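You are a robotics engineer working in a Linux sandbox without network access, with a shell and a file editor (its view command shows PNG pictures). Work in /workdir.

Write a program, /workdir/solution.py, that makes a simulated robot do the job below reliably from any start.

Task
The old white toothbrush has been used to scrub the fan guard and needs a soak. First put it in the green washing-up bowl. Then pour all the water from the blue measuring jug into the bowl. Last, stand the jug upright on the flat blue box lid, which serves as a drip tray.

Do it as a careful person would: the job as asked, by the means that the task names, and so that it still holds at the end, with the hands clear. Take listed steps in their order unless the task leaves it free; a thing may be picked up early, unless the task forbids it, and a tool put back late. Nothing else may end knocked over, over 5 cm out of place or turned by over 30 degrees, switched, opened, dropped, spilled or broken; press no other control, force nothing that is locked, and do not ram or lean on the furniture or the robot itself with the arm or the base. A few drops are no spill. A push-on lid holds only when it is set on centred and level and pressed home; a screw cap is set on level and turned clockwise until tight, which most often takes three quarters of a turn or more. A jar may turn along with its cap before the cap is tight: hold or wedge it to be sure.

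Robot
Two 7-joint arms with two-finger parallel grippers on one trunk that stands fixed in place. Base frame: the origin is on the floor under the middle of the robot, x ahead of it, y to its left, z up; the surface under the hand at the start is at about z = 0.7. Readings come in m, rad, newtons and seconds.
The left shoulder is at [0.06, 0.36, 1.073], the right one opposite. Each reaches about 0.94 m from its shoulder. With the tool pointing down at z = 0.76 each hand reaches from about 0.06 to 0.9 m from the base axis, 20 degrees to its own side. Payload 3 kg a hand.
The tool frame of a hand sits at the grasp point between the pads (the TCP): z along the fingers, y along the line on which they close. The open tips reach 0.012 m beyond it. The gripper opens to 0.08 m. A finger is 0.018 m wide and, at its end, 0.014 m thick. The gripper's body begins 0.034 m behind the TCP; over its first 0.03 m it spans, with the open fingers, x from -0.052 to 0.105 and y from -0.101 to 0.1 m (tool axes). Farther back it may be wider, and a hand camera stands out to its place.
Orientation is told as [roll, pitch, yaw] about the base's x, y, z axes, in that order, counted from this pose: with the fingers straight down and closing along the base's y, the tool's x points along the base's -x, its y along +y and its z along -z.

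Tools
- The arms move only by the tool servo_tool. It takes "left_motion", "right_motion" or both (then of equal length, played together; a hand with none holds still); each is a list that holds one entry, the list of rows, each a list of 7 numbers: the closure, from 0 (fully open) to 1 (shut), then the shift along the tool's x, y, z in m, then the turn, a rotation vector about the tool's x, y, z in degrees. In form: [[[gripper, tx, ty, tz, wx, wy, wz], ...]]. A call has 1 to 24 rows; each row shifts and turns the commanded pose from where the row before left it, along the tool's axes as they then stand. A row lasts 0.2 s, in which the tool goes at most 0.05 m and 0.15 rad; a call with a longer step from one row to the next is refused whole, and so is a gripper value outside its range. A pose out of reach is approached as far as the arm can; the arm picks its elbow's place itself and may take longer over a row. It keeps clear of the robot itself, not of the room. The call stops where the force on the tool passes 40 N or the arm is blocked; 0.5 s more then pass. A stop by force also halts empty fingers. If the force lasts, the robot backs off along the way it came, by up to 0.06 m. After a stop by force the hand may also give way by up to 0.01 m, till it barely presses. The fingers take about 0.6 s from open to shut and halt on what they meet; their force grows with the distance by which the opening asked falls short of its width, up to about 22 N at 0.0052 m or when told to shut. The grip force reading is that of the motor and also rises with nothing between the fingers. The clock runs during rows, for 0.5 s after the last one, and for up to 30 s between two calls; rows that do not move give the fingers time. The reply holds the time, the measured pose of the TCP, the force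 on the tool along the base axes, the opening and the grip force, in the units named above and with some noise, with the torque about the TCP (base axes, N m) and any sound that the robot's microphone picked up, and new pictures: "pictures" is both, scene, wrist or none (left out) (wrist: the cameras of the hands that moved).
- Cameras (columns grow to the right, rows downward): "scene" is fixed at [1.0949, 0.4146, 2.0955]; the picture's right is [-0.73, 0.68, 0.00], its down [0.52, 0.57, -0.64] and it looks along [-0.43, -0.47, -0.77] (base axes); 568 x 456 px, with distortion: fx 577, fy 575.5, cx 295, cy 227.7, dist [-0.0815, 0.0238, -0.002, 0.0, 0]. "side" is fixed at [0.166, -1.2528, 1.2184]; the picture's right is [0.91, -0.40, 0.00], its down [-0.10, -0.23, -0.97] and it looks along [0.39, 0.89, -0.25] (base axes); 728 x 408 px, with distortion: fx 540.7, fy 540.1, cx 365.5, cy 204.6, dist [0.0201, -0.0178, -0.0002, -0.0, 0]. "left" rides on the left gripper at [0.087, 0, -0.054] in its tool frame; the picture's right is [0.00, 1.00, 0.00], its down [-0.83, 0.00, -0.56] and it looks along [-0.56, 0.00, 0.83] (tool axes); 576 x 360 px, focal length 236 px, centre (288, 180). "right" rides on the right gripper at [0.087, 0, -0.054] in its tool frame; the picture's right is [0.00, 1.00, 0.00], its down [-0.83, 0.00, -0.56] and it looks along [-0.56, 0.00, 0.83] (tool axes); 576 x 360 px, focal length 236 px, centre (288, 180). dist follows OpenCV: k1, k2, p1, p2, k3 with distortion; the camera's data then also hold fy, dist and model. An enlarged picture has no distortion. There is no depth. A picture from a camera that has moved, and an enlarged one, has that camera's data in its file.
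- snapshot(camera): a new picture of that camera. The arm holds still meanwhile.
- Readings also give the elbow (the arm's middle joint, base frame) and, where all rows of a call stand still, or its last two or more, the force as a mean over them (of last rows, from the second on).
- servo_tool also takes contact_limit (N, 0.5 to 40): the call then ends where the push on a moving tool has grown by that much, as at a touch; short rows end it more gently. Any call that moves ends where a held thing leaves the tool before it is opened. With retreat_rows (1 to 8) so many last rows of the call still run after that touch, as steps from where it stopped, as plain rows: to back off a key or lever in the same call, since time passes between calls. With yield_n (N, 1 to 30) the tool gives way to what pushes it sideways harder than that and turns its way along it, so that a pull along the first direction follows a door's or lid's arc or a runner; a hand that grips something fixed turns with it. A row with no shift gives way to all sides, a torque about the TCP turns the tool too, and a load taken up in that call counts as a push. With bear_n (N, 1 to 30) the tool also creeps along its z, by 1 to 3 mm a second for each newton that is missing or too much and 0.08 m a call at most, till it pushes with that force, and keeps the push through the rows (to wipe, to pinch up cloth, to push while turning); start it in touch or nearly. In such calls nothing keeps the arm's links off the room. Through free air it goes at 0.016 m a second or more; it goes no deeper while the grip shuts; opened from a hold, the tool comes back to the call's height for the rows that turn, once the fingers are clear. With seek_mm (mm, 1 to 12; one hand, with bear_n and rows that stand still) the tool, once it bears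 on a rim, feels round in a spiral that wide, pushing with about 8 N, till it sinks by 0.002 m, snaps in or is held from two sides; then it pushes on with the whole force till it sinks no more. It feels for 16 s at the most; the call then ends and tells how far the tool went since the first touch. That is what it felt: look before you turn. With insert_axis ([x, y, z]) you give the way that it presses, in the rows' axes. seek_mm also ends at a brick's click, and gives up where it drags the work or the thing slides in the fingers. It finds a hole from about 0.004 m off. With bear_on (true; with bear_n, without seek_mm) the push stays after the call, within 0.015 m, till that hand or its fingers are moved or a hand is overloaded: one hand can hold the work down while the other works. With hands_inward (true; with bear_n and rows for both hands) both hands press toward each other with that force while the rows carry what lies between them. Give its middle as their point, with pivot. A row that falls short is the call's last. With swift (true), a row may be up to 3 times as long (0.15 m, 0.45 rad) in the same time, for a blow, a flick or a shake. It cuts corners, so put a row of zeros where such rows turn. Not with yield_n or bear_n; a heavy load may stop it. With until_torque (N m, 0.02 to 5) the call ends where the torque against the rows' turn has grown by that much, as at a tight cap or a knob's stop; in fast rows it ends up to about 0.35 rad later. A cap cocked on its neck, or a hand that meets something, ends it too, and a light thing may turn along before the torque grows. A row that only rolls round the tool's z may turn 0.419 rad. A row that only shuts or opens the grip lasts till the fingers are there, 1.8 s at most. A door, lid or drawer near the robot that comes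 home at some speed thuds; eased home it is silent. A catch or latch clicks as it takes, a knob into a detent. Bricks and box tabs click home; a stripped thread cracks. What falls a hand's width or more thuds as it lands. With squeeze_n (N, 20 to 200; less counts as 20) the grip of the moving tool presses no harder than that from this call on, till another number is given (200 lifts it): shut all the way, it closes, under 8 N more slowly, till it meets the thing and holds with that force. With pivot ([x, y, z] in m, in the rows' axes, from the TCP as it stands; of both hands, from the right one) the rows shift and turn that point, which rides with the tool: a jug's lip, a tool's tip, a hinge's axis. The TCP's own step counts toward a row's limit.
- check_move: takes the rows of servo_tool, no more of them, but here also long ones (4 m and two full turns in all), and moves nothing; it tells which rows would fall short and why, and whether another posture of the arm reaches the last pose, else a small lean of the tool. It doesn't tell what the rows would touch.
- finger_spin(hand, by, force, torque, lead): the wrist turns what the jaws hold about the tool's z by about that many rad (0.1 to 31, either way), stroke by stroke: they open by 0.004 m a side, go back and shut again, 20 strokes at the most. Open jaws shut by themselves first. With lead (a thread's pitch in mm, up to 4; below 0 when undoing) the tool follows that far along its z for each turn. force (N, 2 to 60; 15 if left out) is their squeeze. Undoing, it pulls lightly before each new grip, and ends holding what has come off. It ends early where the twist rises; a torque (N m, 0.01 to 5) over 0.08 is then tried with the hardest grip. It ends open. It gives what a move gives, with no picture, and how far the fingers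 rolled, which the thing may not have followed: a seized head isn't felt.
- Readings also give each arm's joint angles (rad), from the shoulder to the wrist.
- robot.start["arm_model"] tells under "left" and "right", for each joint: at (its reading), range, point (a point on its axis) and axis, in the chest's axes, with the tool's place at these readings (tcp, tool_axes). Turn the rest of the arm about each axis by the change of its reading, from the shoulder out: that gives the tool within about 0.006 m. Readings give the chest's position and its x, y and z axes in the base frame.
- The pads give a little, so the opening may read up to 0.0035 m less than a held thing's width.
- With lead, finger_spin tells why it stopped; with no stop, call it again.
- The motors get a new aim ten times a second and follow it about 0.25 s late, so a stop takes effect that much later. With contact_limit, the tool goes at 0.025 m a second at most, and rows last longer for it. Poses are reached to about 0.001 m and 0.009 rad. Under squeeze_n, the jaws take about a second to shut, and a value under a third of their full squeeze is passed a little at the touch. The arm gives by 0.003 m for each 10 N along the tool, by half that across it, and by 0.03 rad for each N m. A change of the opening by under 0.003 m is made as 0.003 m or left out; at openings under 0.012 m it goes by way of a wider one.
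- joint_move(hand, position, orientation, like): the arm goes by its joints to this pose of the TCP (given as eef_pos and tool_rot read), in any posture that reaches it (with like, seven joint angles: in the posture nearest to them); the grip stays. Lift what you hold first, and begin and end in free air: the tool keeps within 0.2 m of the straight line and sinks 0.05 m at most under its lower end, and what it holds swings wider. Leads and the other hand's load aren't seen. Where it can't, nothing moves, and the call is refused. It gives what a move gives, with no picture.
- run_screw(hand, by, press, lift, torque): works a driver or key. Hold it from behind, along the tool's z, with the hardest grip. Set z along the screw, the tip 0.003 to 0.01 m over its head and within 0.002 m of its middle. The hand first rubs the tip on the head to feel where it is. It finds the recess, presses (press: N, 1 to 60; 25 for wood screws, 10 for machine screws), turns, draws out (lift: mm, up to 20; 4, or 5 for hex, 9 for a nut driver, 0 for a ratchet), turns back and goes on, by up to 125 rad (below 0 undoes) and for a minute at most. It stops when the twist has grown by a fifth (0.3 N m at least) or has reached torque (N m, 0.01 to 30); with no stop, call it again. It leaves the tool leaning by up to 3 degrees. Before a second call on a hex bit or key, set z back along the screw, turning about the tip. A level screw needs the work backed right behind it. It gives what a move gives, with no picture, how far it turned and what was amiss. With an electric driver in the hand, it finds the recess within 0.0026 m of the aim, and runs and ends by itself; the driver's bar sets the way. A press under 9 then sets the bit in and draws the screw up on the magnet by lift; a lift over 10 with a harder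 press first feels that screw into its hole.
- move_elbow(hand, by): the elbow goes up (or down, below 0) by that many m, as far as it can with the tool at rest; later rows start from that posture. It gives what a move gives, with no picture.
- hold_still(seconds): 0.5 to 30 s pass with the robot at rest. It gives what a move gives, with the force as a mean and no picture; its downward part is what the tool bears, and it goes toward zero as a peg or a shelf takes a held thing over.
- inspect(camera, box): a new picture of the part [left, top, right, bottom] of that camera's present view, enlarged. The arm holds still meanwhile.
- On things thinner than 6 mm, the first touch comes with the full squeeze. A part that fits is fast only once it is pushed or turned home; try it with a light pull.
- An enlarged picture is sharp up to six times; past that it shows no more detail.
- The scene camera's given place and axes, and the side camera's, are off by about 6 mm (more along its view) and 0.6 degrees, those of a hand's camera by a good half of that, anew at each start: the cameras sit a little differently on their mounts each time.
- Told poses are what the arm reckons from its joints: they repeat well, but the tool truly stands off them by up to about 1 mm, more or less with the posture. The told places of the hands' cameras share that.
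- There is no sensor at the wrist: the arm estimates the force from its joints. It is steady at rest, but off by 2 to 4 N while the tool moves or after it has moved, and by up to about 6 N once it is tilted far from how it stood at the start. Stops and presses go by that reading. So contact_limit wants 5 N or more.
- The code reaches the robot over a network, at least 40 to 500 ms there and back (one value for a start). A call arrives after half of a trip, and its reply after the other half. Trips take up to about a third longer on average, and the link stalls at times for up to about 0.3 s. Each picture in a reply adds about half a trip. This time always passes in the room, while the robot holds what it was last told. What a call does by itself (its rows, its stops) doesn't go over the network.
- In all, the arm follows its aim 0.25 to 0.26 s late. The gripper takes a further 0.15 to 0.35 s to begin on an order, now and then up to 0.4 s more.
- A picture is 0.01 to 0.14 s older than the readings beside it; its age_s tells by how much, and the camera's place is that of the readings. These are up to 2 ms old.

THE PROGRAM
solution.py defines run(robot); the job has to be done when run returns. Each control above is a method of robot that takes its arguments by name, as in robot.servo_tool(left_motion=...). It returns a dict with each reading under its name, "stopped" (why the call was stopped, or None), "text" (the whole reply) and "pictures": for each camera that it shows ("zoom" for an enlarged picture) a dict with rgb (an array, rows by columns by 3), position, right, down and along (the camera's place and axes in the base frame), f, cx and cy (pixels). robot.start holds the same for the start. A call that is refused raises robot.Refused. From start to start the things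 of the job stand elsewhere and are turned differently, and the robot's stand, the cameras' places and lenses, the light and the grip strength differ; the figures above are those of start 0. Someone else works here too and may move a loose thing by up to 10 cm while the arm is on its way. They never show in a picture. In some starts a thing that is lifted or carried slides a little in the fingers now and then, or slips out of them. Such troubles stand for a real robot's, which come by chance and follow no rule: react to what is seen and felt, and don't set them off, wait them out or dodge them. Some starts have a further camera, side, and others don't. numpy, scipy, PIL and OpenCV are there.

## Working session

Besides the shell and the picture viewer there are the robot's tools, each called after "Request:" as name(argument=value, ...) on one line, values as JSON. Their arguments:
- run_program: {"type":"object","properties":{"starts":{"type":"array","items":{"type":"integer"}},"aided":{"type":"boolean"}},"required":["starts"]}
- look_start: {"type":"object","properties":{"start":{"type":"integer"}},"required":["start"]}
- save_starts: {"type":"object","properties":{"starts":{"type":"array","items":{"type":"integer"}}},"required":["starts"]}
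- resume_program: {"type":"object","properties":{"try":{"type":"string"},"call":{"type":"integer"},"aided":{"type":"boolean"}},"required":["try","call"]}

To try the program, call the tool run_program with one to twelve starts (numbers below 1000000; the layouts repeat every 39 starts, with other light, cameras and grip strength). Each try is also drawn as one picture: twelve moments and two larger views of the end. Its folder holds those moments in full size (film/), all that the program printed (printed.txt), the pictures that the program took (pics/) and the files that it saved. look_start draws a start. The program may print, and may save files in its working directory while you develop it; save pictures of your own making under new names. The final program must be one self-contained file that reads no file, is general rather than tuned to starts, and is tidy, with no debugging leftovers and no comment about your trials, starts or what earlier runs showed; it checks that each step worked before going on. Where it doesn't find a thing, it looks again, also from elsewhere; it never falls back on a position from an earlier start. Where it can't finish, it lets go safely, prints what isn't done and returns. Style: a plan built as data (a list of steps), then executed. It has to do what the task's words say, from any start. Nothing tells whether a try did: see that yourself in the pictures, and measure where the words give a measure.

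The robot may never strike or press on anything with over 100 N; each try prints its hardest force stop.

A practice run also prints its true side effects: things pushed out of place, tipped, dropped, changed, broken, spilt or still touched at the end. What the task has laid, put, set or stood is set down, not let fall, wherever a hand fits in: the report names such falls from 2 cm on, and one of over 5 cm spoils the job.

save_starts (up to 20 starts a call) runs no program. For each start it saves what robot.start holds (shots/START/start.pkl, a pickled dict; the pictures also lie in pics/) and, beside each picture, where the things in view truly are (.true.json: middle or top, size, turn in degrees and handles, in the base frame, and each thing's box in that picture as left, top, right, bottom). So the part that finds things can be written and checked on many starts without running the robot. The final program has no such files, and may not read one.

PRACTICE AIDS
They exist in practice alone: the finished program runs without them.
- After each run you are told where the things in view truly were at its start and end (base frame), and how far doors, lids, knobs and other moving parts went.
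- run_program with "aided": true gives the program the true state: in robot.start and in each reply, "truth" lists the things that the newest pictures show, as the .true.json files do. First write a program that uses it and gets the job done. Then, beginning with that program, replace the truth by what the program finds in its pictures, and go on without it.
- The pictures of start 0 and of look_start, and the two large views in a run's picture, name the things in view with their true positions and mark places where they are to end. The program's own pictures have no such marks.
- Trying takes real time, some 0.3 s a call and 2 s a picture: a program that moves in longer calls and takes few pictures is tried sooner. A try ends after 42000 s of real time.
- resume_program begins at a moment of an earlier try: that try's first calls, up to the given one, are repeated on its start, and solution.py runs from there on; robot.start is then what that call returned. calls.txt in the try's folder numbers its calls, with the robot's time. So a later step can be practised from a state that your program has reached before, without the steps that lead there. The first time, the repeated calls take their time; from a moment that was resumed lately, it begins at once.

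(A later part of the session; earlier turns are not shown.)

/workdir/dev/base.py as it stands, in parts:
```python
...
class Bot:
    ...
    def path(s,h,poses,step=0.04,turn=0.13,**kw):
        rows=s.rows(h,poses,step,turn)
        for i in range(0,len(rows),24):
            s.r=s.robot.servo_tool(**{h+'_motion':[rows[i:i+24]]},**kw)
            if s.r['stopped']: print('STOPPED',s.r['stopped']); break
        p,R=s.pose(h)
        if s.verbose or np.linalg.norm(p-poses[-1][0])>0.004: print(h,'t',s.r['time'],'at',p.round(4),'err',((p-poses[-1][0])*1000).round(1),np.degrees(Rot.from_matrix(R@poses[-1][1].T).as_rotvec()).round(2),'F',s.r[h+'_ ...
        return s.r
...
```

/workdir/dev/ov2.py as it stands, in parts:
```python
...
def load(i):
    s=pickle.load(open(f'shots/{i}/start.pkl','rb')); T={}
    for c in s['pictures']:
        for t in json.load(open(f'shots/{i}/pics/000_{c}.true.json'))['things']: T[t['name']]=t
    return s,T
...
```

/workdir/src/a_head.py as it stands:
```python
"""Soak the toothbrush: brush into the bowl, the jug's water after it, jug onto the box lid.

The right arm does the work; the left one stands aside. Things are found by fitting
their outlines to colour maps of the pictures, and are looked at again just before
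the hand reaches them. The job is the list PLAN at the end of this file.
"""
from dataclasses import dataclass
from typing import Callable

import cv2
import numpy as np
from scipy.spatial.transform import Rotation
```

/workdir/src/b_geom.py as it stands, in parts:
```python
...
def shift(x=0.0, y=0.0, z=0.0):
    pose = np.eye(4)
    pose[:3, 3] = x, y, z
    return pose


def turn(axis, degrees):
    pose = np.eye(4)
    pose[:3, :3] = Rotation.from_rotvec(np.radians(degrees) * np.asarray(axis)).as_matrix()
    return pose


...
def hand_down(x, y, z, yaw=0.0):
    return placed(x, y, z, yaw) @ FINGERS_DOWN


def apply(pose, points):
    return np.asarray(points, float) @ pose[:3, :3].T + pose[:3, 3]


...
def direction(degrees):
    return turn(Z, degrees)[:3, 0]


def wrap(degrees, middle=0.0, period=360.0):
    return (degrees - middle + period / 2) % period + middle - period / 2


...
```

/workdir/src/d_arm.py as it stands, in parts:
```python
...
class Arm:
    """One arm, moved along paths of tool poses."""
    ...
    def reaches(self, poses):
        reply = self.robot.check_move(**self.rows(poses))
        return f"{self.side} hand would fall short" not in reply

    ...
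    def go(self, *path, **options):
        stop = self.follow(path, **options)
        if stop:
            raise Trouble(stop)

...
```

```bash
cd /workdir; cat dev/e8.py; cat dev/base.py dev/ov2.py dev/km.py dev/mont.py dev/last.sh
```

```text
import pickle
class Spy:
    """wraps the robot: logs truth changes, keeps pictures"""
    def __init__(s,robot):
        s._r=robot; s.start=robot.start; s.Refused=robot.Refused; s.T={}; s.n=0; s.tag=''; s.last=robot.start; s.note(robot.start,'start')
    def note(s,r,name):
        if 'time' in r: s.last=r
        for t in r.get('truth',[]):
            if t['name'] not in ('old toothbrush','measuring jug','washing up bowl','box lid'): continue
            o=s.T.get(t['name']); s.T[t['name']]=t
            if o and (np.linalg.norm(np.subtract(o['centre'],t['centre']))>0.008 or abs(wrap(o['yaw']-t['yaw']))>6) and not (s.last['right_grip_force']>5 and np.linalg.norm(np.subtract(t['centre'],s.last['right_eef_pos']))<0.13):
                print('  MOVED',s.tag,name,s.last['time'],t['name'],o['centre'],o['yaw'],'->',t['centre'],t['yaw'],t['tilt'],'hand',s.last['right_eef_pos'])
        if r.get('stopped') and 'as much as was asked' not in r['stopped']: print('  STOP',s.tag,s.last['time'],r['stopped'][:100],s.last['right_eef_pos'])
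        for cam,pic in r.get('pictures',{}).items():
            if name!='start':
                pickle.dump(dict(pic=pic,T=dict(s.T),r={k:v for k,v in s.last.items() if k not in('pictures','arm_model')}),open(f'k{s.n:02d}_{s.tag}_{cam}.pkl','wb')); s.n+=1
    def __getattr__(s,name):
        f=getattr(s._r,name)
        def g(**kw):
            r=f(**kw); s.note(r,name); return r
        return g
def run(robot):
    robot=Spy(robot); T=robot.T
    L=Arm(robot,'left'); A=Arm(robot,'right')
    def look(tag,cam='right'):
        robot.tag=tag; robot.snapshot(camera=cam)
    def yawof(p): return wrap(heading(-p[:3,0]),45)
    def swing(target,yaw):
        y0=yawof(A.aim); return [between(A.aim,target,1)] if abs(yaw-y0)<120 else [hand_down(*((A.aim[:3,3]+target[:3,3])/2),(y0+yaw)/2),target]
    L.go(hand_down(0.35,0.6,1.2))
    A.go(hand_down(0.66,-0.45,1.2)); look('tbsearch')
    robot.inspect(camera='right',box=[168,120,408,270])
    for attempt in range(3):
        for h in (0.10,0.045):
            t=T['old toothbrush']; c=np.array(t['centre']); yaw=wrap(t['yaw']+180,90,180)
            g=c+direction(t['yaw'])*0.028; g[2]=t['foot_top_z'][0]+0.012
            lean=np.clip((np.hypot(g[0]-0.06,g[1]+0.36)-0.755)*160,0,20)
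            G=shift(*g)@turn(Y,-lean)@hand_down(0,0,0,yaw)
            A.closure=0.58
            A.go(shift(-h*0.25 if lean else 0,0,h)@G); look('tb%d'%(h*1000))
        t=T['old toothbrush']
        if np.linalg.norm(np.array(t['centre'])-c)>0.008: A.go(shift(0,0,0.05)@A.aim); continue
        A.go(shift(0,0,0.012)@G,step=0.02)
        A.follow([shift(0,0,-0.008)@G],step=0.004,contact_limit=6); A.go(shift(0,0,0.0015)@A.aim)
        A.open_to(0); robot.tag='tblift'; print('tb grip',A.read('opening'),A.read('grip_force'))
        s=A.follow([shift(-0.002*lean,0,0.09)@A.aim],step=0.008); A.wait(0.5); look('tbheld')
        if not s and A.read('opening')>0.004: break
        A.open_to(0.034); A.go(hand_down(0.66,-0.45,1.2,yaw)); A.go(hand_down(0.66,-0.45,1.2)); look('tbsearch'); robot.inspect(camera='right',box=[168,120,408,270]); look('tbsearch','scene')
    robot.tag='tbcarry'
    for z in (1.12,0.93,0.89):
        w=T['washing up bowl']; yaw=wrap(w['yaw'],90,90); P=hand_down(*w['centre'][:2],z,yaw)@shift(-0.012,0,0)
        A.go(P,step=0.03); look('bowl%d'%(z*100))
    look('bowl','scene'); w=T['washing up bowl']; yaw=wrap(w['yaw'],90,90); P=hand_down(*w['centre'][:2],0.89,yaw)@shift(-0.012,0,0); A.go(P)
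    robot.tag='tbdown'
    A.go(shift(0,0,-0.14)@P,step=0.02); A.follow([shift(0,0,-0.19)@P],step=0.005,contact_limit=6); print('floor',A.pose[2,3],T['old toothbrush'])
    A.open_to(0.034); A.go(shift(0,0,0.05)@P,step=0.03); look('inbowl')
    A.go(*swing(hand_down(0.42,-0.32,1.15),0)); look('jugsearch'); look('jugsearch','scene')
    LIP=np.array([-0.073,0,0.145]); az=80
    for attempt in range(4):
        A.closure=0.5
        for h in (0.20,0.075):
            t=T['measuring jug']; J=placed(*t['centre'][:2],0.7,t['yaw'])@shift(-0.0135,0,0)
            best=[]
            for phi in (-30,30,-50,50):
                for s in (90,-90):
                    H=turn(Z,phi)@hand_down(0.0565,0,0.122,s); yp=wrap(az+180+phi+s,70); yg=wrap(t['yaw']+phi+s,45)
                    G=J@H; pts=apply(G,[[0.105,0,0],[0.03,0.1,0],[0.03,-0.1,0],[-0.03,0.1,0],[-0.03,-0.1,0]])
                    edge=tb0[0]-0.045 if (tb0:=robot.start['truth'][0]['centre']) else 0
                    if -25<yp<165 and -100<yg<190: best.append((abs(phi)+2000*max(0,pts[:,0].max()-edge+0.03)+2000*max(0,0.29-np.hypot(G[0,3]-0.06,G[1,3]+0.36)),phi,s,yg,yp))
            if h==0.20: _,phi,s,yg,yp=min(best)
            H=turn(Z,phi)@hand_down(0.0565,0,0.122,s); G=J@H
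            A.go(*swing(shift(0,0,h)@G,yg)); look('jug%d'%(h*1000))
        if np.linalg.norm(np.array(T['measuring jug']['centre'])-t['centre'])>0.006: continue
        print('jug grasp',phi,s,yg,yp)
        robot.tag='jugdown'; A.go(G,step=0.015); A.open_to(0); robot.tag='juglift'
        s=A.follow([shift(0,0,0.19)@G],step=0.008); look('jugheld')
        if not s and A.read('opening')>0.0015: break
        A.open_to(0.04); A.go(shift(0,0,0.2)@G)
    H=turn(Z,phi)@shift(0.0565,0,0.122)@turn(Y,3.7)@shift(-0.0565,0,-0.122)@turn(Z,-phi)@H
    def pp(th):
        wc=T['washing up bowl']['centre']
        Rj=turn(Z,az+180)@turn(Y,-th); low=min(apply(Rj,np.array([-0.052,0,0])-LIP)[2],0)
        return shift(*(np.r_[wc[:2],0.88-low]+direction(az)*np.interp(th,[0,45],[0.05,-0.01])))@Rj@shift(*-LIP)@H
    robot.tag='jugcarry'
    A.go(shift(min(0,0.5-J[0,3]),0,0)@A.aim,step=0.02)
    A.go(*swing(pp(0),yp),step=0.018,spin=5); look('overbowl'); look('overbowl','scene')
    A.go(pp(0),step=0.018); robot.tag='pour'
    ps=[pp(a) for a in range(0,111,5)]
    A.go(*ps,spin=2.5); A.wait(2); print('poured',T['measuring jug']['tilt']); A.go(*ps[::-1],spin=6); look('poured')
    robot.tag='tolid'
    for z in (0.18,0.04):
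        l=T['box lid']['centre']; jy=az+180-60
        A.go(placed(l[0],l[1],0.72+z,jy)@H,step=0.03); look('lid%d'%(z*100))
    l=T['box lid']['centre']; robot.tag='setdown'
    A.go(placed(l[0],l[1],0.74,jy)@H,step=0.02); print('tilt',T['measuring jug']['tilt']); A.follow([placed(l[0],l[1],0.71,jy)@H],step=0.004,contact_limit=7)
    print('down',(A.pose@np.linalg.inv(H))[2,3],T['measuring jug'])
    A.open_to(0.04); A.go(shift(0,0,0.2)@A.aim,step=0.025); look('done'); look('done','scene')
import numpy as np, cv2, pickle
from scipy.spatial.transform import Rotation as Rot
DOWN = np.diag([-1.0, 1.0, -1.0])
def rot(axis, deg):
    a=np.asarray(axis,float); return Rot.from_rotvec(np.radians(deg)*a/np.linalg.norm(a)).as_matrix()
def pose(r, hand):
    return np.array(r[hand+'_eef_pos'],float), Rot.from_euler('xyz', r[hand+'_tool_rot']).as_matrix() @ DOWN
def down(yaw=0, pitch=0):
    return rot([0,0,1],yaw) @ rot([0,1,0],pitch) @ DOWN
class Bot:
    def __init__(s, robot):
        s.robot=robot; s.r=robot.start; s.grip={'left':0.,'right':0.}; s.log=[]; s.verbose=False
    def pose(s,h='right'): return pose(s.r,h)
    def rows(s,h,poses,step=0.04,turn=0.13):
        p,R=s.pose(h); out=[]
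        for q,Q in poses:
            q=np.asarray(q,float)
            rv=Rot.from_matrix(R.T@Q).as_rotvec()
            n=max(1,int(np.ceil(max(np.linalg.norm(q-p)/step,np.linalg.norm(rv)/turn))))
            d=(q-p)/n
            for i in range(n):
                out.append([s.grip[h],*(R.T@d),*np.degrees(rv/n)]); R=R@Rot.from_rotvec(rv/n).as_matrix()
            p=q
        return [[float(x) for x in r] for r in out]
    def go(s,h,p,R=None,step=0.04,turn=0.13,**kw):
        if R is None: R=s.pose(h)[1]
        return s.path(h,[(p,R)],step,turn,**kw)
    def path(s,h,poses,step=0.04,turn=0.13,**kw):
        rows=s.rows(h,poses,step,turn)
        for i in range(0,len(rows),24):
            s.r=s.robot.servo_tool(**{h+'_motion':[rows[i:i+24]]},**kw)
            if s.r['stopped']: print('STOPPED',s.r['stopped']); break
        p,R=s.pose(h)
        if s.verbose or np.linalg.norm(p-poses[-1][0])>0.004: print(h,'t',s.r['time'],'at',p.round(4),'err',((p-poses[-1][0])*1000).round(1),np.degrees(Rot.from_matrix(R@poses[-1][1].T).as_rotvec()).round(2),'F',s.r[h+'_ft_force'],'M',s.r[h+'_moment'],'open',s.r[h+'_opening'],s.r[h+'_grip_force'],'q',s.r[h+'_joint angles'])
        return s.r
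    def setgrip(s,h,g,n=1,**kw):
        s.grip[h]=g; s.r=s.robot.servo_tool(**{h+'_motion':[[[g,0,0,0,0,0,0]]*n]},**kw)
        if s.verbose or s.r['stopped']: print('grip',g,s.r[h+'_opening'],s.r[h+'_grip_force'],s.r[h+'_ft_force'],s.r['stopped'])
    def snap(s,cam,tag=''):
        r=s.robot.snapshot(camera=cam); pic=r['pictures'][cam]; s.keep(tag,cam,pic,r); return pic
    def zoom(s,cam,box,tag=''):
        r=s.robot.inspect(camera=cam,box=[int(b) for b in box]); pic=r['pictures']['zoom']; s.keep(tag,cam+'z',pic,r); return pic
    def keep(s,tag,cam,pic,r):
        pickle.dump(dict(pic=pic,r={k:v for k,v in r.items() if k!='pictures'}),open(f'k{len(s.log):02d}_{tag}_{cam}.pkl','wb')); s.log.append(tag)
def project(pic,P):
    d=np.asarray(P,float)-pic['position']; z=d@pic['along']; x=d@pic['right']/z; y=d@pic['down']/z
    if pic.get('dist') is not None:
        k1,k2,p1,p2,k3=pic['dist']; r2=x*x+y*y; g=1+k1*r2+k2*r2**2+k3*r2**3
        x,y=x*g+2*p1*x*y+p2*(r2+2*x*x), y*g+p1*(r2+2*y*y)+2*p2*x*y
    return np.stack([pic['cx']+pic['f']*x,pic['cy']+pic.get('fy',pic['f'])*y],-1)
def truth(r,name):
    return [t for t in r['truth'] if t['name']==name][0]
def boxof(pic,c,rad):
    uv=project(pic,c); z=(np.asarray(c)-pic['position'])@pic['along']; w=pic['f']*rad/z
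    H,W=pic['rgb'].shape[:2]
    return [max(0,uv[0]-w),max(0,uv[1]-w),min(W,uv[0]+w),min(H,uv[1]+w)]
def jugframe(t):
    Rj=rot([0,0,1],t['yaw']); c=np.array(t['centre'])+Rj@[-0.0135,0,0]; c[2]=t['foot_top_z'][0]
    return c,Rj
def show(b,name='measuring jug',cam='scene'):
    r=b.robot.snapshot(camera=cam)
    for t in r['truth']:
        if t['name']==name: print('   TRUTH',{k:v for k,v in t.items() if k not in('box','name')})
    return r
def rays(pic,uv):
    uv=np.asarray(uv,float)
    x=(uv[...,0]-pic['cx'])/pic['f']; y=(uv[...,1]-pic['cy'])/pic.get('fy',pic['f'])
    if pic.get('dist') is not None:
        k1,k2,p1,p2,k3=pic['dist']; x0,y0=x,y
        for _ in range(8):
            r2=x*x+y*y; g=1+k1*r2+k2*r2**2+k3*r2**3
            x,y=(x0-2*p1*x*y-p2*(r2+2*x*x))/g,(y0-p1*(r2+2*y*y)-2*p2*x*y)/g
    return x[...,None]*pic['right']+y[...,None]*pic['down']+pic['along']
def onplane(pic,uv,z):
    d=rays(pic,uv); return pic['position']+d*((z-pic['position'][2])/d[...,2])[...,None]
import sys,json; sys.path.insert(0,'dev')
from base import *
from mont import montage
def load(i):
    s=pickle.load(open(f'shots/{i}/start.pkl','rb')); T={}
    for c in s['pictures']:
        for t in json.load(open(f'shots/{i}/pics/000_{c}.true.json'))['things']: T[t['name']]=t
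    return s,T
if __name__=='__main__':
    ims=[]
    for i,c in ((0,'scene'),(2,'scene'),(5,'scene'),(7,'scene'),(14,'scene'),(24,'scene')):
        s,T=load(i); pic=s['pictures'][c]; im=np.clip((pic['rgb'][:,:,::-1]/255.)**0.6*255,0,255).astype(np.uint8).copy()
        for x in range(0,im.shape[1],50): cv2.line(im,(x,0),(x,6),(0,255,255)); cv2.putText(im,str(x),(x,30),0,0.3,(0,255,255))
        for y in range(0,im.shape[0],50): cv2.line(im,(0,y),(6,y),(0,255,255)); cv2.putText(im,str(y),(8,y),0,0.3,(0,255,255))
        cv2.imwrite(f'dev/t{i}.png',im); ims.append(f'dev/t{i}.png')
    montage(ims,'dev/m1.png',3)
import sys,glob,pickle,cv2,os
sys.path.insert(0,'/workdir/dev')
from mont import montage
d=sys.argv[1]; cols=int(sys.argv[2]); w=int(sys.argv[3]); sel=[int(a) for a in sys.argv[4:]]
out=[]
for k,f in enumerate(sorted(glob.glob(d+'/k*.pkl'))):
    if sel and k not in sel: continue
    im=pickle.load(open(f,'rb'))['pic']['rgb'][:,:,::-1]
    o='/tmp/'+os.path.basename(f)[:-4]+'.png'; cv2.imwrite(o,cv2.resize(im,(w,im.shape[0]*w//im.shape[1]),interpolation=cv2.INTER_AREA)); out.append(o)
montage(out,'/workdir/dev/m1.png',cols)
import sys,cv2,numpy as np
def montage(files,out,cols=3,w=None,labels=None):
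    ims=[cv2.imread(f) for f in files]
    H=max(i.shape[0] for i in ims);W=max(i.shape[1] for i in ims)
    rows=(len(ims)+cols-1)//cols
    M=np.zeros((rows*H,cols*W,3),np.uint8)
    for k,i in enumerate(ims):
        r,c=divmod(k,cols); M[r*H:r*H+i.shape[0],c*W:c*W+i.shape[1]]=i
        cv2.putText(M,labels[k] if labels else files[k][-28:],(c*W+3,r*H+14),0,0.5,(0,255,255),1)
    if w: M=cv2.resize(M,(w,int(M.shape[0]*w/M.shape[1])),interpolation=cv2.INTER_AREA)
    cv2.imwrite(out,M)
if __name__=='__main__':
    montage(sys.argv[3:],sys.argv[1],int(sys.argv[2]))
#!/bin/bash
# print the logs of the last batch
N=$(ls -d /workdir/runs/* | sed 's/.*runs\///; s/_.*//' | sort -n | tail -1)
for D in /workdir/runs/${1:-$N}_*; do echo "--- $(basename $D)"; grep -E "${2:-.}" $D/printed.txt | cut -c1-${3:-190}; done
```

```bash
cd /workdir; cat > dev/t.py <<'E'
import sys; sys.path.insert(0,'dev')
from ov2 import *
for i in range(39):
    s,T=load(i)
    if i==0: print(list(T)); print(T['measuring jug'])
    g=lambda n:(T[n]['centre'][:2],T[n]['yaw']) if n in T else ((np.nan,np.nan),np.nan)
    (tb,ty),(j,jy),(b,by),(l,ly)=g('old toothbrush'),g('measuring jug'),g('washing up bowl'),g('box lid')
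    ax=np.array(j)-0.0135*np.array([np.cos(np.radians(jy)),np.sin(np.radians(jy))])
    print('%2d tb %.3f %.3f | jug %.3f %.3f yaw %4.0f  dx_tb %.3f dy %.3f sh %.3f| bowl %.3f %.3f %4.0f jug-bowl %.3f %.3f | lid %.3f %.3f %4.0f'%(i,*tb,*ax,jy,tb[0]-ax[0],ax[1]-tb[1],np.hypot(ax[0]-.06,ax[1]+.36),*b,by,*(ax-b),*l,ly), list(s['pictures']))
E
python dev/t.py
```

```text
['old toothbrush', 'washing up bowl', 'measuring jug', 'box lid']
{'name': 'measuring jug', 'centre': [0.643, -0.306, 0.772], 'size': [0.173, 0.12, 0.145], 'yaw': 131.0, 'tilt': 0, 'foot_top_z': [0.7, 0.845], 'handles': [[0.591, -0.245, 0.78]], 'box': [353, 245, 432, 287]}
 0 tb 0.848 -0.442 | jug 0.652 -0.316 yaw  131  dx_tb 0.196 dy 0.126 sh 0.593| bowl 0.520 -0.630  -90 jug-bowl 0.132 0.314 | lid 0.477 0.035   92 ['scene', 'right', 'left', 'side']
 1 tb 0.798 -0.391 | jug 0.458 -0.229 yaw  172  dx_tb 0.340 dy 0.162 sh 0.419| bowl 0.550 -0.550    5 jug-bowl -0.092 0.321 | lid 0.429 0.123  101 ['scene', 'right', 'left', 'side']
 2 tb 0.748 -0.441 | jug 0.522 -0.364 yaw    4  dx_tb 0.226 dy 0.077 sh 0.462| bowl 0.420 -0.630  -90 jug-bowl 0.102 0.266 | lid 0.455 -0.044  -96 ['scene', 'right', 'left', 'side']
 3 tb 0.748 -0.441 | jug 0.576 -0.303 yaw  -94  dx_tb 0.172 dy 0.138 sh 0.519| bowl 0.408 -0.597    5 jug-bowl 0.168 0.294 | lid 0.348 0.168  -90 ['scene', 'right', 'left', 'side']
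 4 tb 0.748 -0.392 | jug 0.533 -0.235 yaw  -21  dx_tb 0.215 dy 0.157 sh 0.490| bowl 0.420 -0.580  -90 jug-bowl 0.113 0.345 | lid 0.344 0.086  -94 ['scene', 'right', 'left', 'side']
 5 tb 0.748 -0.392 | jug 0.466 -0.291 yaw -160  dx_tb 0.282 dy 0.101 sh 0.411| bowl 0.420 -0.580  -90 jug-bowl 0.046 0.289 | lid 0.393 0.088  -64 ['scene', 'right', 'left', 'side']
 6 tb 0.748 -0.391 | jug 0.617 -0.237 yaw -164  dx_tb 0.131 dy 0.154 sh 0.570| bowl 0.405 -0.557  176 jug-bowl 0.212 0.320 | lid 0.429 0.105  -92 ['scene', 'right', 'left', 'side']
 7 tb 0.848 -0.491 | jug 0.391 -0.392 yaw  -12  dx_tb 0.457 dy 0.099 sh 0.332| bowl 0.520 -0.680  -90 jug-bowl -0.129 0.288 | lid 0.473 0.074   79 ['scene', 'right', 'left', 'side']
 8 tb 0.798 -0.392 | jug 0.431 -0.228 yaw   57  dx_tb 0.367 dy 0.164 sh 0.393| bowl 0.462 -0.530   87 jug-bowl -0.031 0.302 | lid 0.439 0.178  115 ['scene', 'right', 'left', 'side']
 9 tb 0.848 -0.492 | jug 0.637 -0.352 yaw -175  dx_tb 0.211 dy 0.140 sh 0.578| bowl 0.520 -0.680  -90 jug-bowl 0.117 0.328 | lid 0.481 -0.030   95 ['scene', 'right', 'left', 'side']
10 tb 0.748 -0.441 | jug 0.530 -0.327 yaw   98  dx_tb 0.218 dy 0.114 sh 0.471| bowl 0.420 -0.630  -90 jug-bowl 0.110 0.303 | lid 0.437 0.042  103 ['scene', 'right', 'left', 'side']
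11 tb 0.748 -0.442 | jug 0.602 -0.326 yaw   92  dx_tb 0.146 dy 0.116 sh 0.544| bowl 0.420 -0.630  -90 jug-bowl 0.182 0.304 | lid 0.386 0.232   83 ['scene', 'right', 'left', 'side']
12 tb 0.848 -0.441 | jug 0.464 -0.325 yaw   36  dx_tb 0.384 dy 0.116 sh 0.406| bowl 0.520 -0.630  -90 jug-bowl -0.056 0.305 | lid 0.548 0.075   81 ['scene', 'right', 'left', 'side']
13 tb 0.848 -0.392 | jug 0.657 -0.213 yaw  -45  dx_tb 0.191 dy 0.179 sh 0.615| bowl 0.561 -0.555 -175 jug-bowl 0.096 0.342 | lid 0.563 0.209  -87 ['scene', 'right', 'left', 'side']
14 tb 0.798 -0.491 | jug 0.437 -0.344 yaw -100  dx_tb 0.361 dy 0.147 sh 0.378| bowl 0.470 -0.680  -90 jug-bowl -0.033 0.336 | lid 0.471 0.003   94 ['scene', 'right', 'left', 'side']
15 tb 0.798 -0.491 | jug 0.468 -0.379 yaw -164  dx_tb 0.330 dy 0.112 sh 0.408| bowl 0.470 -0.680  -90 jug-bowl -0.002 0.301 | lid 0.423 -0.041 -179 ['scene', 'right', 'left', 'side']
16 tb 0.848 -0.491 | jug 0.543 -0.412 yaw  167  dx_tb 0.305 dy 0.079 sh 0.486| bowl 0.520 -0.680  -90 jug-bowl 0.023 0.268 | lid 0.484 -0.025  119 ['scene', 'right', 'left', 'side']
17 tb 0.798 -0.441 | jug 0.573 -0.357 yaw   10  dx_tb 0.225 dy 0.084 sh 0.513| bowl 0.470 -0.630  -90 jug-bowl 0.103 0.273 | lid 0.422 0.013  -86 ['scene', 'right', 'left', 'side']
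18 tb 0.798 -0.391 | jug 0.398 -0.220 yaw   14  dx_tb 0.400 dy 0.171 sh 0.366| bowl 0.414 -0.530   87 jug-bowl -0.016 0.310 | lid 0.468 0.176   69 ['scene', 'right', 'left', 'side']
19 tb 0.798 -0.492 | jug 0.400 -0.228 yaw   20  dx_tb 0.398 dy 0.264 sh 0.365| bowl 0.494 -0.650 -178 jug-bowl -0.094 0.422 | lid 0.437 0.099   94 ['scene', 'right', 'left', 'side']
20 tb 0.798 -0.492 | jug 0.596 -0.327 yaw    1  dx_tb 0.202 dy 0.165 sh 0.537| bowl 0.521 -0.644  171 jug-bowl 0.075 0.317 | lid 0.415 0.018  -78 ['scene', 'right', 'left', 'side']
21 tb 0.798 -0.442 | jug 0.361 -0.331 yaw  161  dx_tb 0.437 dy 0.111 sh 0.302| bowl 0.470 -0.630  -90 jug-bowl -0.109 0.299 | lid 0.425 0.052  173 ['scene', 'right', 'left', 'side']
22 tb 0.848 -0.492 | jug 0.732 -0.318 yaw -146  dx_tb 0.116 dy 0.174 sh 0.673| bowl 0.478 -0.628 -172 jug-bowl 0.254 0.310 | lid 0.484 0.080  168 ['scene', 'right', 'left', 'side']
23 tb 0.848 -0.441 | jug 0.583 -0.266 yaw -100  dx_tb 0.265 dy 0.175 sh 0.532| bowl 0.520 -0.630  -90 jug-bowl 0.063 0.364 | lid 0.486 0.090 -119 ['scene', 'right', 'left', 'side']
24 tb 0.848 -0.391 | jug 0.652 -0.164 yaw -124  dx_tb 0.196 dy 0.227 sh 0.623| bowl 0.520 -0.580  -90 jug-bowl 0.132 0.416 | lid 0.462 0.180  -82 ['scene', 'right', 'left', 'side']
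25 tb 0.798 -0.441 | jug 0.578 -0.210 yaw  128  dx_tb 0.220 dy 0.231 sh 0.540| bowl 0.511 -0.535  -11 jug-bowl 0.067 0.325 | lid 0.447 0.165  -90 ['scene', 'right', 'left', 'side']
26 tb 0.848 -0.442 | jug 0.430 -0.241 yaw -173  dx_tb 0.418 dy 0.201 sh 0.389| bowl 0.596 -0.595   -2 jug-bowl -0.166 0.354 | lid 0.519 0.064   85 ['scene', 'right', 'left', 'side']
27 tb 0.748 -0.441 | jug 0.531 -0.313 yaw -152  dx_tb 0.217 dy 0.128 sh 0.473| bowl 0.420 -0.630  -90 jug-bowl 0.111 0.317 | lid 0.419 0.058   74 ['scene', 'right', 'left', 'side']
28 tb 0.798 -0.441 | jug 0.650 -0.310 yaw -142  dx_tb 0.148 dy 0.131 sh 0.592| bowl 0.426 -0.602 -179 jug-bowl 0.224 0.292 | lid 0.472 0.179  -82 ['scene', 'right', 'left', 'side']
29 tb 0.748 -0.491 | jug 0.524 -0.366 yaw  -75  dx_tb 0.224 dy 0.125 sh 0.464| bowl 0.420 -0.680  -90 jug-bowl 0.104 0.314 | lid 0.345 0.089   99 ['scene', 'right', 'left', 'side']
30 tb 0.798 -0.441 | jug 0.377 -0.313 yaw -102  dx_tb 0.421 dy 0.128 sh 0.320| bowl 0.470 -0.630  -90 jug-bowl -0.093 0.317 | lid 0.392 0.148   91 ['scene', 'right', 'left', 'side']
31 tb 0.848 -0.491 | jug 0.649 -0.267 yaw  -55  dx_tb 0.199 dy 0.224 sh 0.597| bowl 0.520 -0.680  -90 jug-bowl 0.129 0.413 | lid 0.512 0.085   76 ['scene', 'right', 'left', 'side']
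32 tb 0.798 -0.441 | jug 0.407 -0.319 yaw  159  dx_tb 0.391 dy 0.122 sh 0.349| bowl 0.470 -0.630  -90 jug-bowl -0.063 0.311 | lid 0.423 0.207   -8 ['scene', 'right', 'left', 'side']
33 tb 0.798 -0.441 | jug 0.401 -0.325 yaw  -78  dx_tb 0.397 dy 0.116 sh 0.343| bowl 0.470 -0.630  -90 jug-bowl -0.069 0.305 | lid 0.464 0.111 -102 ['scene', 'right', 'left', 'side']
34 tb 0.748 -0.442 | jug 0.587 -0.306 yaw  -63  dx_tb 0.161 dy 0.136 sh 0.530| bowl 0.420 -0.630  -90 jug-bowl 0.167 0.324 | lid 0.422 0.047  102 ['scene', 'right', 'left', 'side']
35 tb 0.798 -0.491 | jug 0.648 -0.350 yaw -104  dx_tb 0.150 dy 0.141 sh 0.588| bowl 0.479 -0.649 -179 jug-bowl 0.169 0.299 | lid 0.463 0.146   71 ['scene', 'right', 'left', 'side']
36 tb 0.798 -0.442 | jug 0.602 -0.317 yaw  -97  dx_tb 0.196 dy 0.125 sh 0.543| bowl 0.470 -0.630  -90 jug-bowl 0.132 0.313 | lid 0.436 0.158 -104 ['scene', 'right', 'left', 'side']
37 tb 0.798 -0.441 | jug 0.545 -0.345 yaw  110  dx_tb 0.253 dy 0.096 sh 0.485| bowl 0.470 -0.630  -90 jug-bowl 0.075 0.285 | lid 0.437 0.001 -165 ['scene', 'right', 'left', 'side']
38 tb 0.848 -0.442 | jug 0.579 -0.294 yaw  -13  dx_tb 0.269 dy 0.148 sh 0.523| bowl 0.520 -0.630  -90 jug-bowl 0.059 0.336 | lid 0.439 0.075   92 ['scene', 'right', 'left', 'side']
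```

```bash
cd /workdir; ls runs/011_start1 runs/009_start9; python dev/km.py runs/009_start9 2 760 0 1 2 3
```

```text
runs/009_start9:
calls.txt
film
film.png
k00_tbtop_right.pkl
k01_tbtop_rightz.pkl
k02_tbside_right.pkl
k03_tbside_rightz.pkl
k04_held26_right.pkl
k05_held53_right.pkl
k06_held92_right.pkl
k07_held83_right.pkl
k08_held83_right.pkl
k09_held86_right.pkl
k10_held86_right.pkl
k11_held86_right.pkl
k12_held86_right.pkl
k13_held86_right.pkl
k14_held86_right.pkl
pics
printed.txt
solution.py

runs/011_start1:
calls.txt
film
film.png
k00_tbsearch_right.pkl
k01_tbsearch_zoom.pkl
k02_tb100_right.pkl
k03_tb45_right.pkl
k04_tbheld_right.pkl
k05_bowl112_right.pkl
k06_bowl93_right.pkl
k07_bowl89_right.pkl
k08_bowl_scene.pkl
k09_inbowl_right.pkl
k10_jugsearch_right.pkl
k11_jugsearch_scene.pkl
k12_jug200_right.pkl
k13_jug75_right.pkl
k14_jugheld_right.pkl
k15_overbowl_right.pkl
k16_overbowl_scene.pkl
k17_poured_right.pkl
k18_lid18_right.pkl
k19_lid4_right.pkl
k20_done_right.pkl
k21_done_scene.pkl
pics
printed.txt
solution.py
```

View /workdir/dev/m1.png

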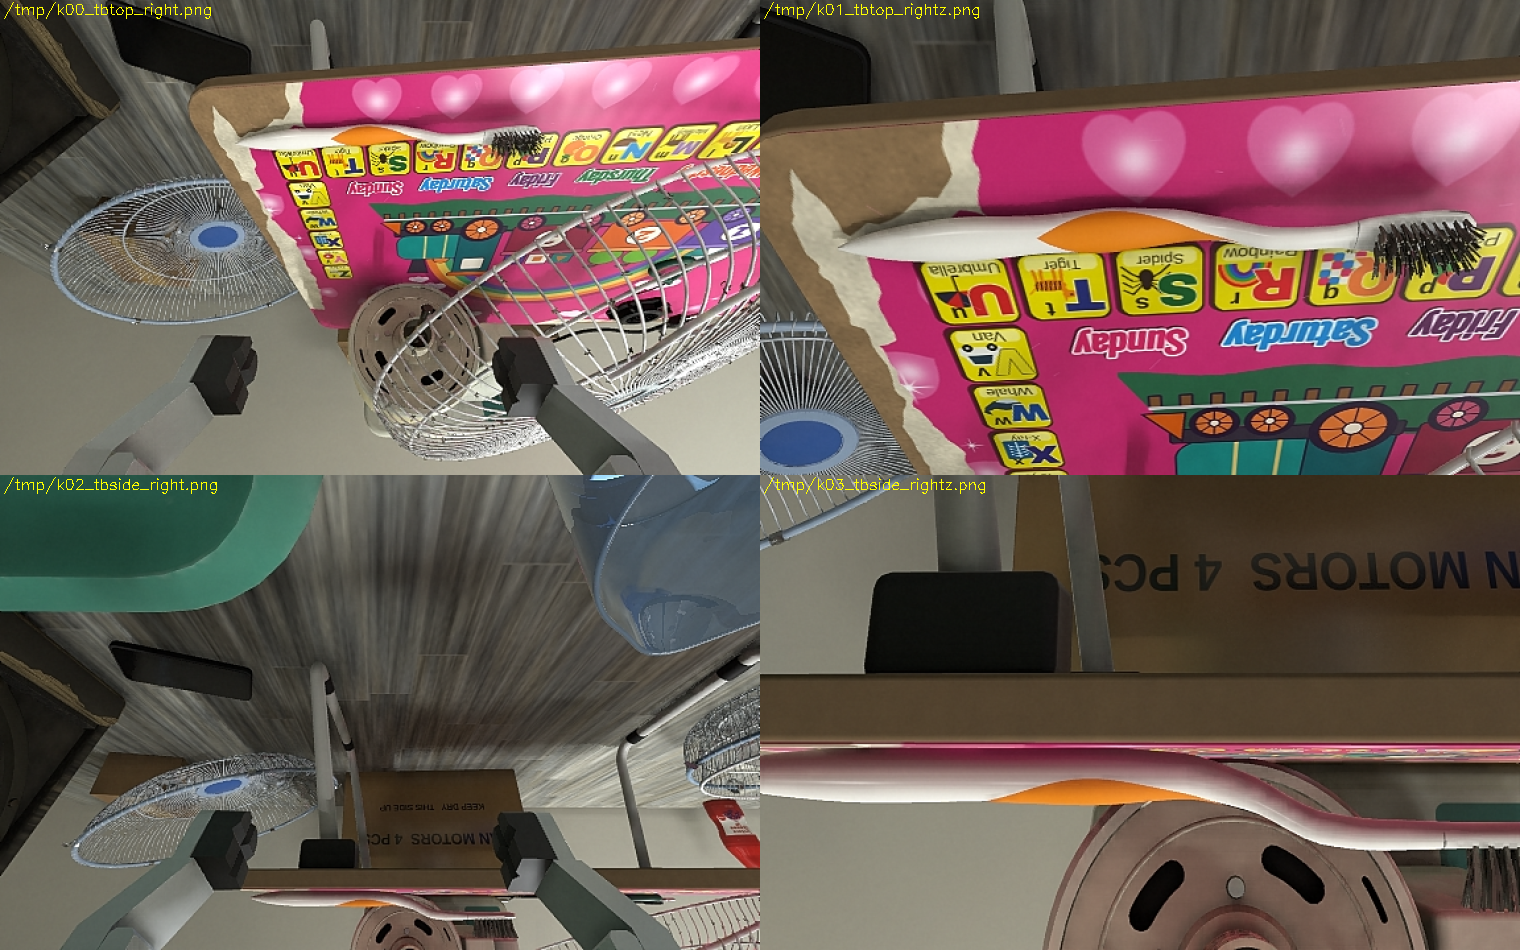

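```bash
cd /workdir; python dev/km.py runs/011_start1 4 460 0 2 3 4 5 6 7 9 10 12 13 14 15 17 18 19 20
```

```text
(no output)
```

View /workdir/dev/m1.png

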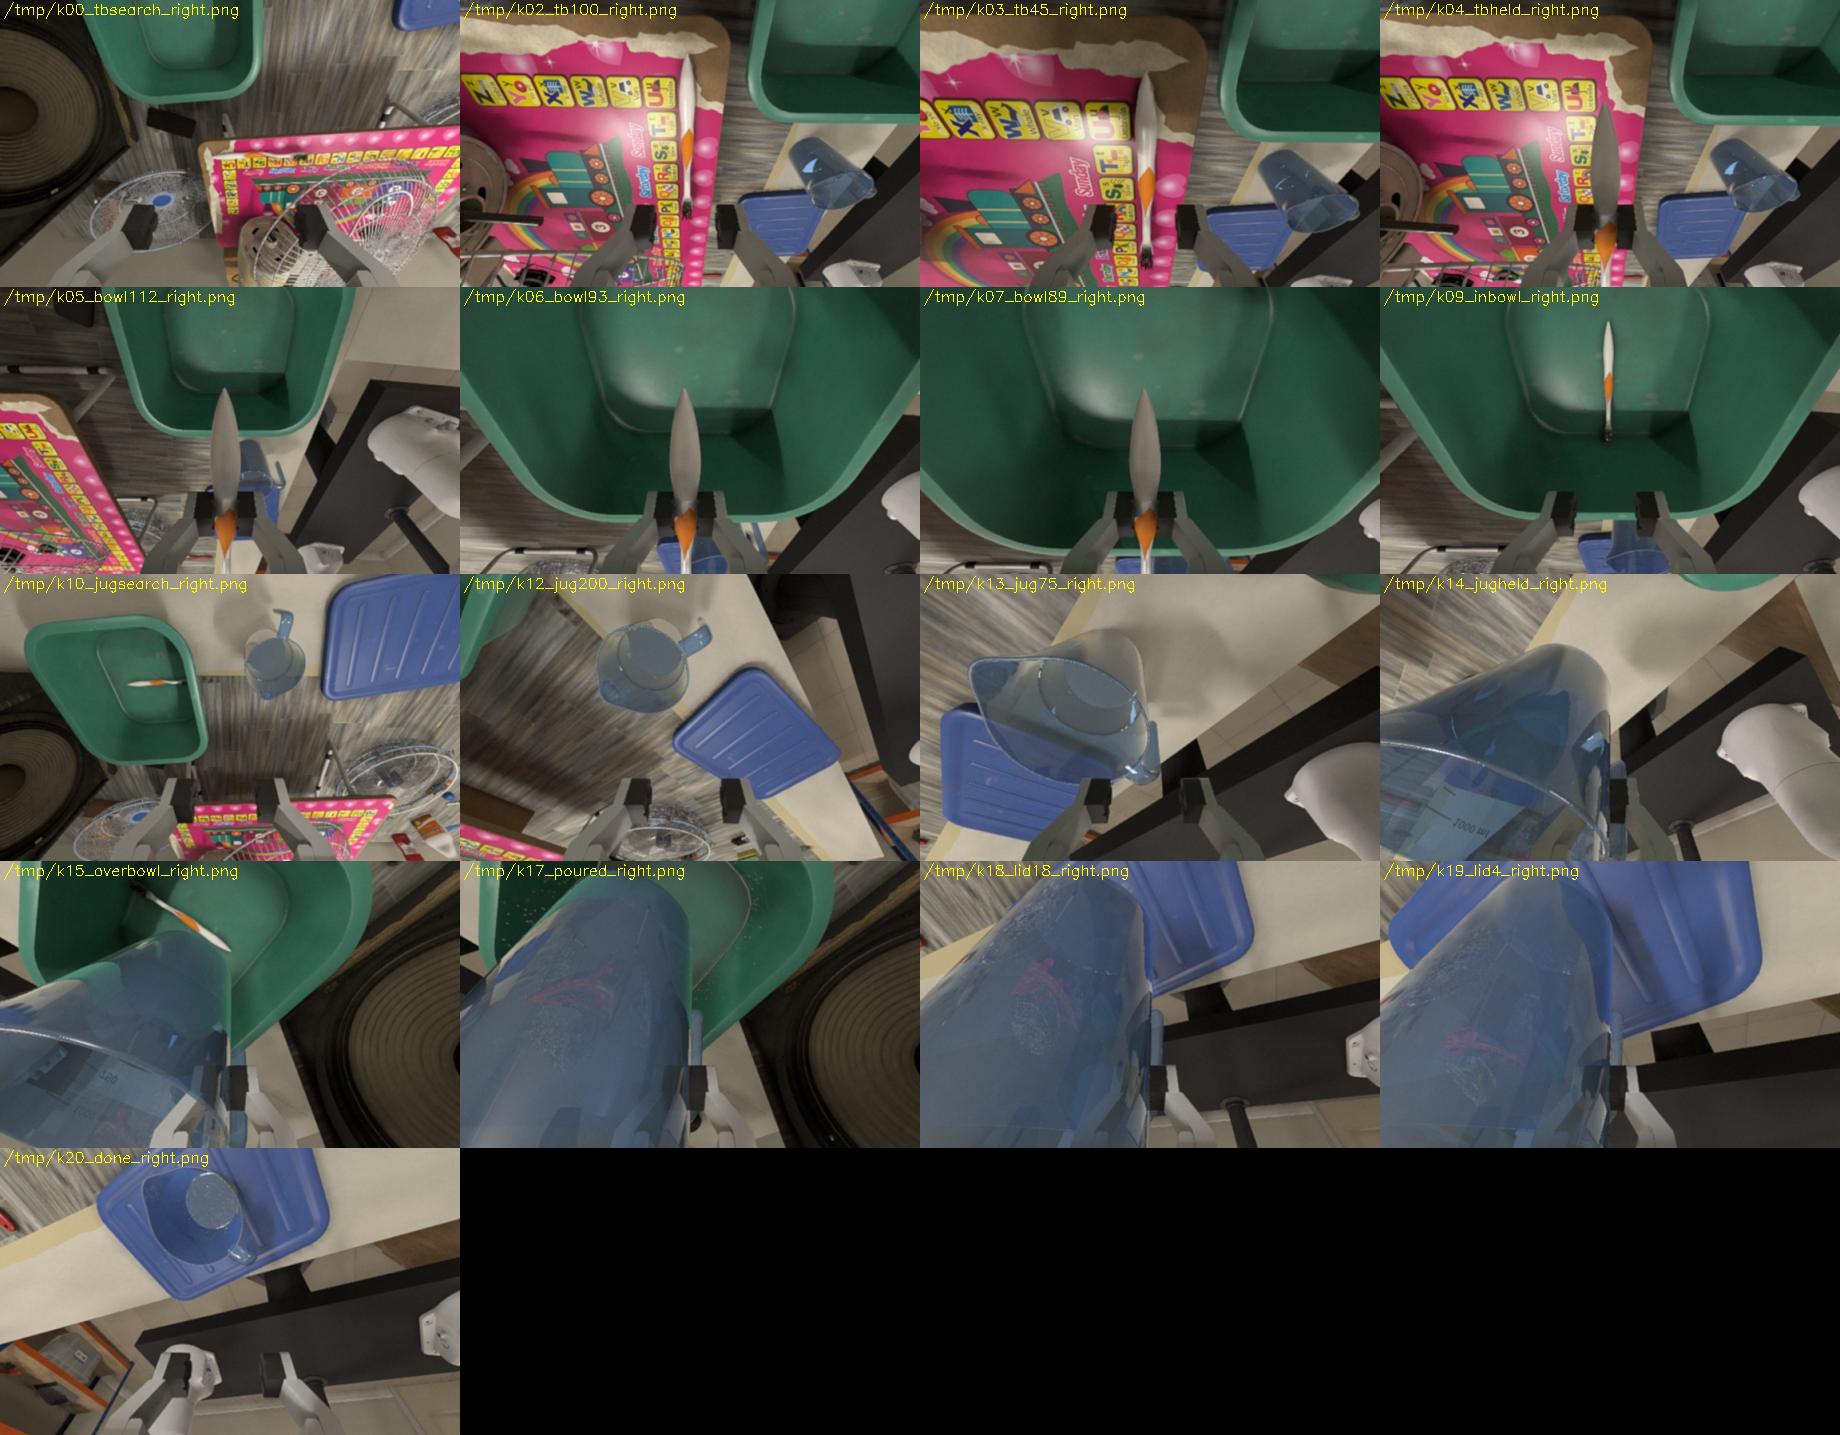

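```bash
cd /workdir; cat dev/e7.py | head -60; cat dev/kin.py; cat runs/011_start1/printed.txt | cut -c1-200
```

```text
LIP=np.array([-0.073,0,0.145])
def TT(b,name):
    for cam in ('scene','right','left'):
        r=b.robot.snapshot(camera=cam)
        for t in r['truth']:
            if t['name']==name: return t
def now(b,name):
    return [t for t in b.r['truth'] if t['name']==name][0]
def run(robot):
    b=Bot(robot)
    b.go('left',[0.35,0.6,1.2],down(0))
    TT(b,'measuring jug')
    phi=30
    Rg=rot([0,0,1],phi)@down(90); G=rot([0,0,1],phi)@[0.0575,0,0.119]
    def rep(tag):
        t=now(b,'measuring jug'); p,R=b.pose(); Rj=R@Rg.T
        c=p+Rj@(np.array([0.0135,0,0.0725])-G)
        print('==',tag,'tilt',t['tilt'],'hand',round(np.degrees(np.arccos(min(1,Rj[2,2])))),'dc(jugframe mm)',(Rj.T@(t['centre']-c)*1000).round(0),'open',b.r['right_opening'],b.r['right_grip_force'],'F',b.r['right_ft_force'],'M',b.r['right_moment'],'q',np.round(b.r['right_joint angles'],1))
    t=now(b,'measuring jug'); c,Rj=jugframe(t)
    if Rot.from_matrix(Rj@Rg@DOWN).as_rotvec()[2]<-1.0: Rg=rot([0,0,1],phi)@down(-90)
    phi=-30; Rg=rot([0,0,1],phi)@down(90+180); G=rot([0,0,1],phi)@[0.0575,0,0.119]
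    for k in range(3):
        b.grip['right']=0.5
        t=now(b,'measuring jug'); c,Rj=jugframe(t); R=Rj@Rg; g=c+Rj@G
        b.go('right',g+[0,0,0.16],R); b.snap('right','pre')
        t=now(b,'measuring jug'); c,Rj=jugframe(t); R=Rj@Rg; g=c+Rj@G
        b.go('right',g+[0,0,0.06],R); b.snap('right','pre'); TT(b,'measuring jug')
        b.go('right',g,R,step=0.015); rep('at')
        b.setgrip('right',1,2); rep('closed'); b.snap('right','closed'); TT(b,'measuring jug')
        r=b.go('right',g+[0,0,0.19],R,step=0.01); rep('lifted'); b.snap('right','lifted');TT(b,'measuring jug')
        if r['right_opening']>0.002: break
        b.setgrip('right',0.5,3); b.go('right',g+[0,0,0.16],R)
    w=TT(b,'washing up bowl'); wc=np.array(w['centre'])
    az=60
    def pp(th):
        Rj=rot([0,0,1],az+180)@rot([0,1,0],-th)
        low=min((Rj@(np.array([-0.052,0,0])-LIP))[2],0)
        L=np.r_[wc[:2],0.885-low]+rot([0,0,1],az)[:,0]*np.interp(th,[0,45],[0.05,-0.01])
        return L+Rj@(G-LIP),Rj@Rg
    b.go('right',*pp(0),step=0.015,turn=0.08); rep('over')
    for th in range(0,105,15):
        r=b.path('right',[pp(a) for a in np.arange(th+2.5,th+15.1,2.5)]); rep(th+15)
        if th in(45,60): b.snap('right','pour'); TT(b,'measuring jug')
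    b.r=robot.hold_still(seconds=3); rep('drained'); b.snap('right','pour'); TT(b,'measuring jug')
    b.path('right',[pp(a) for a in np.arange(100,-1,-5)]); rep('back'); b.snap('right','back')
    l=TT(b,'box lid'); Rj=rot([0,0,1],az+180-30); q=np.r_[l['centre'][:2],0.720]+Rj@G; R=Rj@Rg
    b.go('right',np.r_[q[:2],1.03],R,step=0.03)
    l=now(b,'box lid'); q=np.r_[l['centre'][:2],0.720]+Rj@G
    b.go('right',q+[0,0,0.03],R,step=0.02); rep('lid'); b.snap('right','lid'); TT(b,'measuring jug')
    b.go('right',q-[0,0,0.01],R,step=0.004,contact_limit=8); rep('down')
    b.setgrip('right',0.5,4); rep('open')
    b.go('right',q+[0,0,0.2],R,step=0.02)
import numpy as np, pickle
from scipy.spatial.transform import Rotation as Rot
class Arm:
    def __init__(s,m,chest):
        s.at=np.array(m['at']); s.lim=np.array(m['range']); s.pt=np.array(m['point'])+chest; s.ax=np.array(m['axis']); s.ax/=np.linalg.norm(s.ax,axis=1)[:,None]
        s.tcp=np.array(m['tcp'])+chest; s.R=np.array(m['tool_axes']).T
    def fk(s,q):
        R=np.eye(3); t=np.zeros(3); P=[];A=[]
        for i in range(7):
            P.append(R@s.pt[i]+t); A.append(R@s.ax[i])
            Q=Rot.from_rotvec(s.ax[i]*(q[i]-s.at[i])).as_matrix()
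            t=t+R@(s.pt[i]-Q@s.pt[i]); R=R@Q
        return R@s.tcp+t,R@s.R,np.array(P),np.array(A)
    def ik(s,p,R,q,it=40,null=0.1):
        q=np.array(q,float); mid=s.lim.mean(1); half=(s.lim[:,1]-s.lim[:,0])/2
        for _ in range(it):
            x,Q,P,A=s.fk(q); e=np.r_[p-x,0.3*Rot.from_matrix(R@Q.T).as_rotvec()]
            J=np.r_[np.cross(A,x-P).T,0.3*A.T]; Ji=J.T@np.linalg.inv(J@J.T+1e-4*np.eye(6))
            u=(q-mid)/half
            dq=Ji@e+(np.eye(7)-Ji@J)@(-null*u**5)
            dq*=min(1,0.3/np.abs(dq).max()); q=np.clip(q+dq,s.lim[:,0],s.lim[:,1])
        return q,np.linalg.norm(e)
def arm(i=0,h='right'):
    s=pickle.load(open(f'/workdir/shots/{i}/start.pkl','rb')); return Arm(s['arm_model'][h],np.array(s['chest position']))
tb grip 0.0115 29.1
floor 0.7194 {'name': 'old toothbrush', 'centre': [0.546, -0.513, 0.721], 'size': [0.19, 0.012, 0.027], 'yaw': -85.0, 'tilt': 3, 'foot_top_z': [0.703, 0.739]}
jug grasp 50 -90 132.0 220.0
poured 91
tilt 25
down 0.7269382220381044 {'name': 'measuring jug', 'centre': [0.433, 0.111, 0.8], 'size': [0.173, 0.12, 0.145], 'yaw': -162.0, 'tilt': 25, 'foot_top_z': [0.69, 0.911], 'handles': [[0.358, 0.088, 0.78]]
  MOVED setdown servo_tool 114.1 measuring jug [0.433, 0.111, 0.8] -162.0 -> [0.451, 0.101, 0.795] -154.0 7 hand [0.4077, 0.0705, 0.849]
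  MOVED setdown servo_tool 117.0 measuring jug [0.451, 0.101, 0.795] -154.0 -> [0.442, 0.102, 0.792] -148.0 0 hand [0.4081, 0.0702, 1.0486]
```

```bash
cd /workdir; cat > dev/e9.py <<'E'
def run(robot):
    L=Arm(robot,'left'); A=Arm(robot,'right')
    L.go(hand_down(0.35,0.6,1.2)); A.go(hand_down(0.45,-0.32,1.02,60))
    LIP=np.array([-0.07,0,0.145])
    for bx,by in ((0.32,-0.55),(0.42,-0.5),(0.42,-0.68),(0.52,-0.55),(0.52,-0.72),(0.62,-0.55),(0.62,-0.68)):
        line=f'{bx} {by}: '
        for s,b in ((-90,-13),(-90,13),(90,13),(90,-13)):
            H=turn(Z,b)@hand_down(0.0565,0,0.122,s)
            line+=f' s{s} b{b} '
            for az in (40,55,70,85,100,115,130):
                def pp(th):
                    Rj=turn(Z,az+180)@turn(Y,-th); low=min(apply(Rj,np.array([-0.052,0,0])-LIP)[2],0)
                    return shift(*(np.r_[bx,by,0.88-low]+direction(az)*np.interp(th,[0,45],[0.05,-0.01])))@Rj@shift(*-LIP)@H
                yp=wrap(az+180+b+s,70)
                path=[hand_down(0.45,-0.4,1.02,(60+yp)/2)]+[pp(a) for a in (0,30,60,90,112)]
                line+='+' if A.reaches(path) else '.'
        print(line)
E
cat src/a_head.py src/b_geom.py src/d_arm.py dev/e9.py > solution.py
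```

```text
(no output)
```

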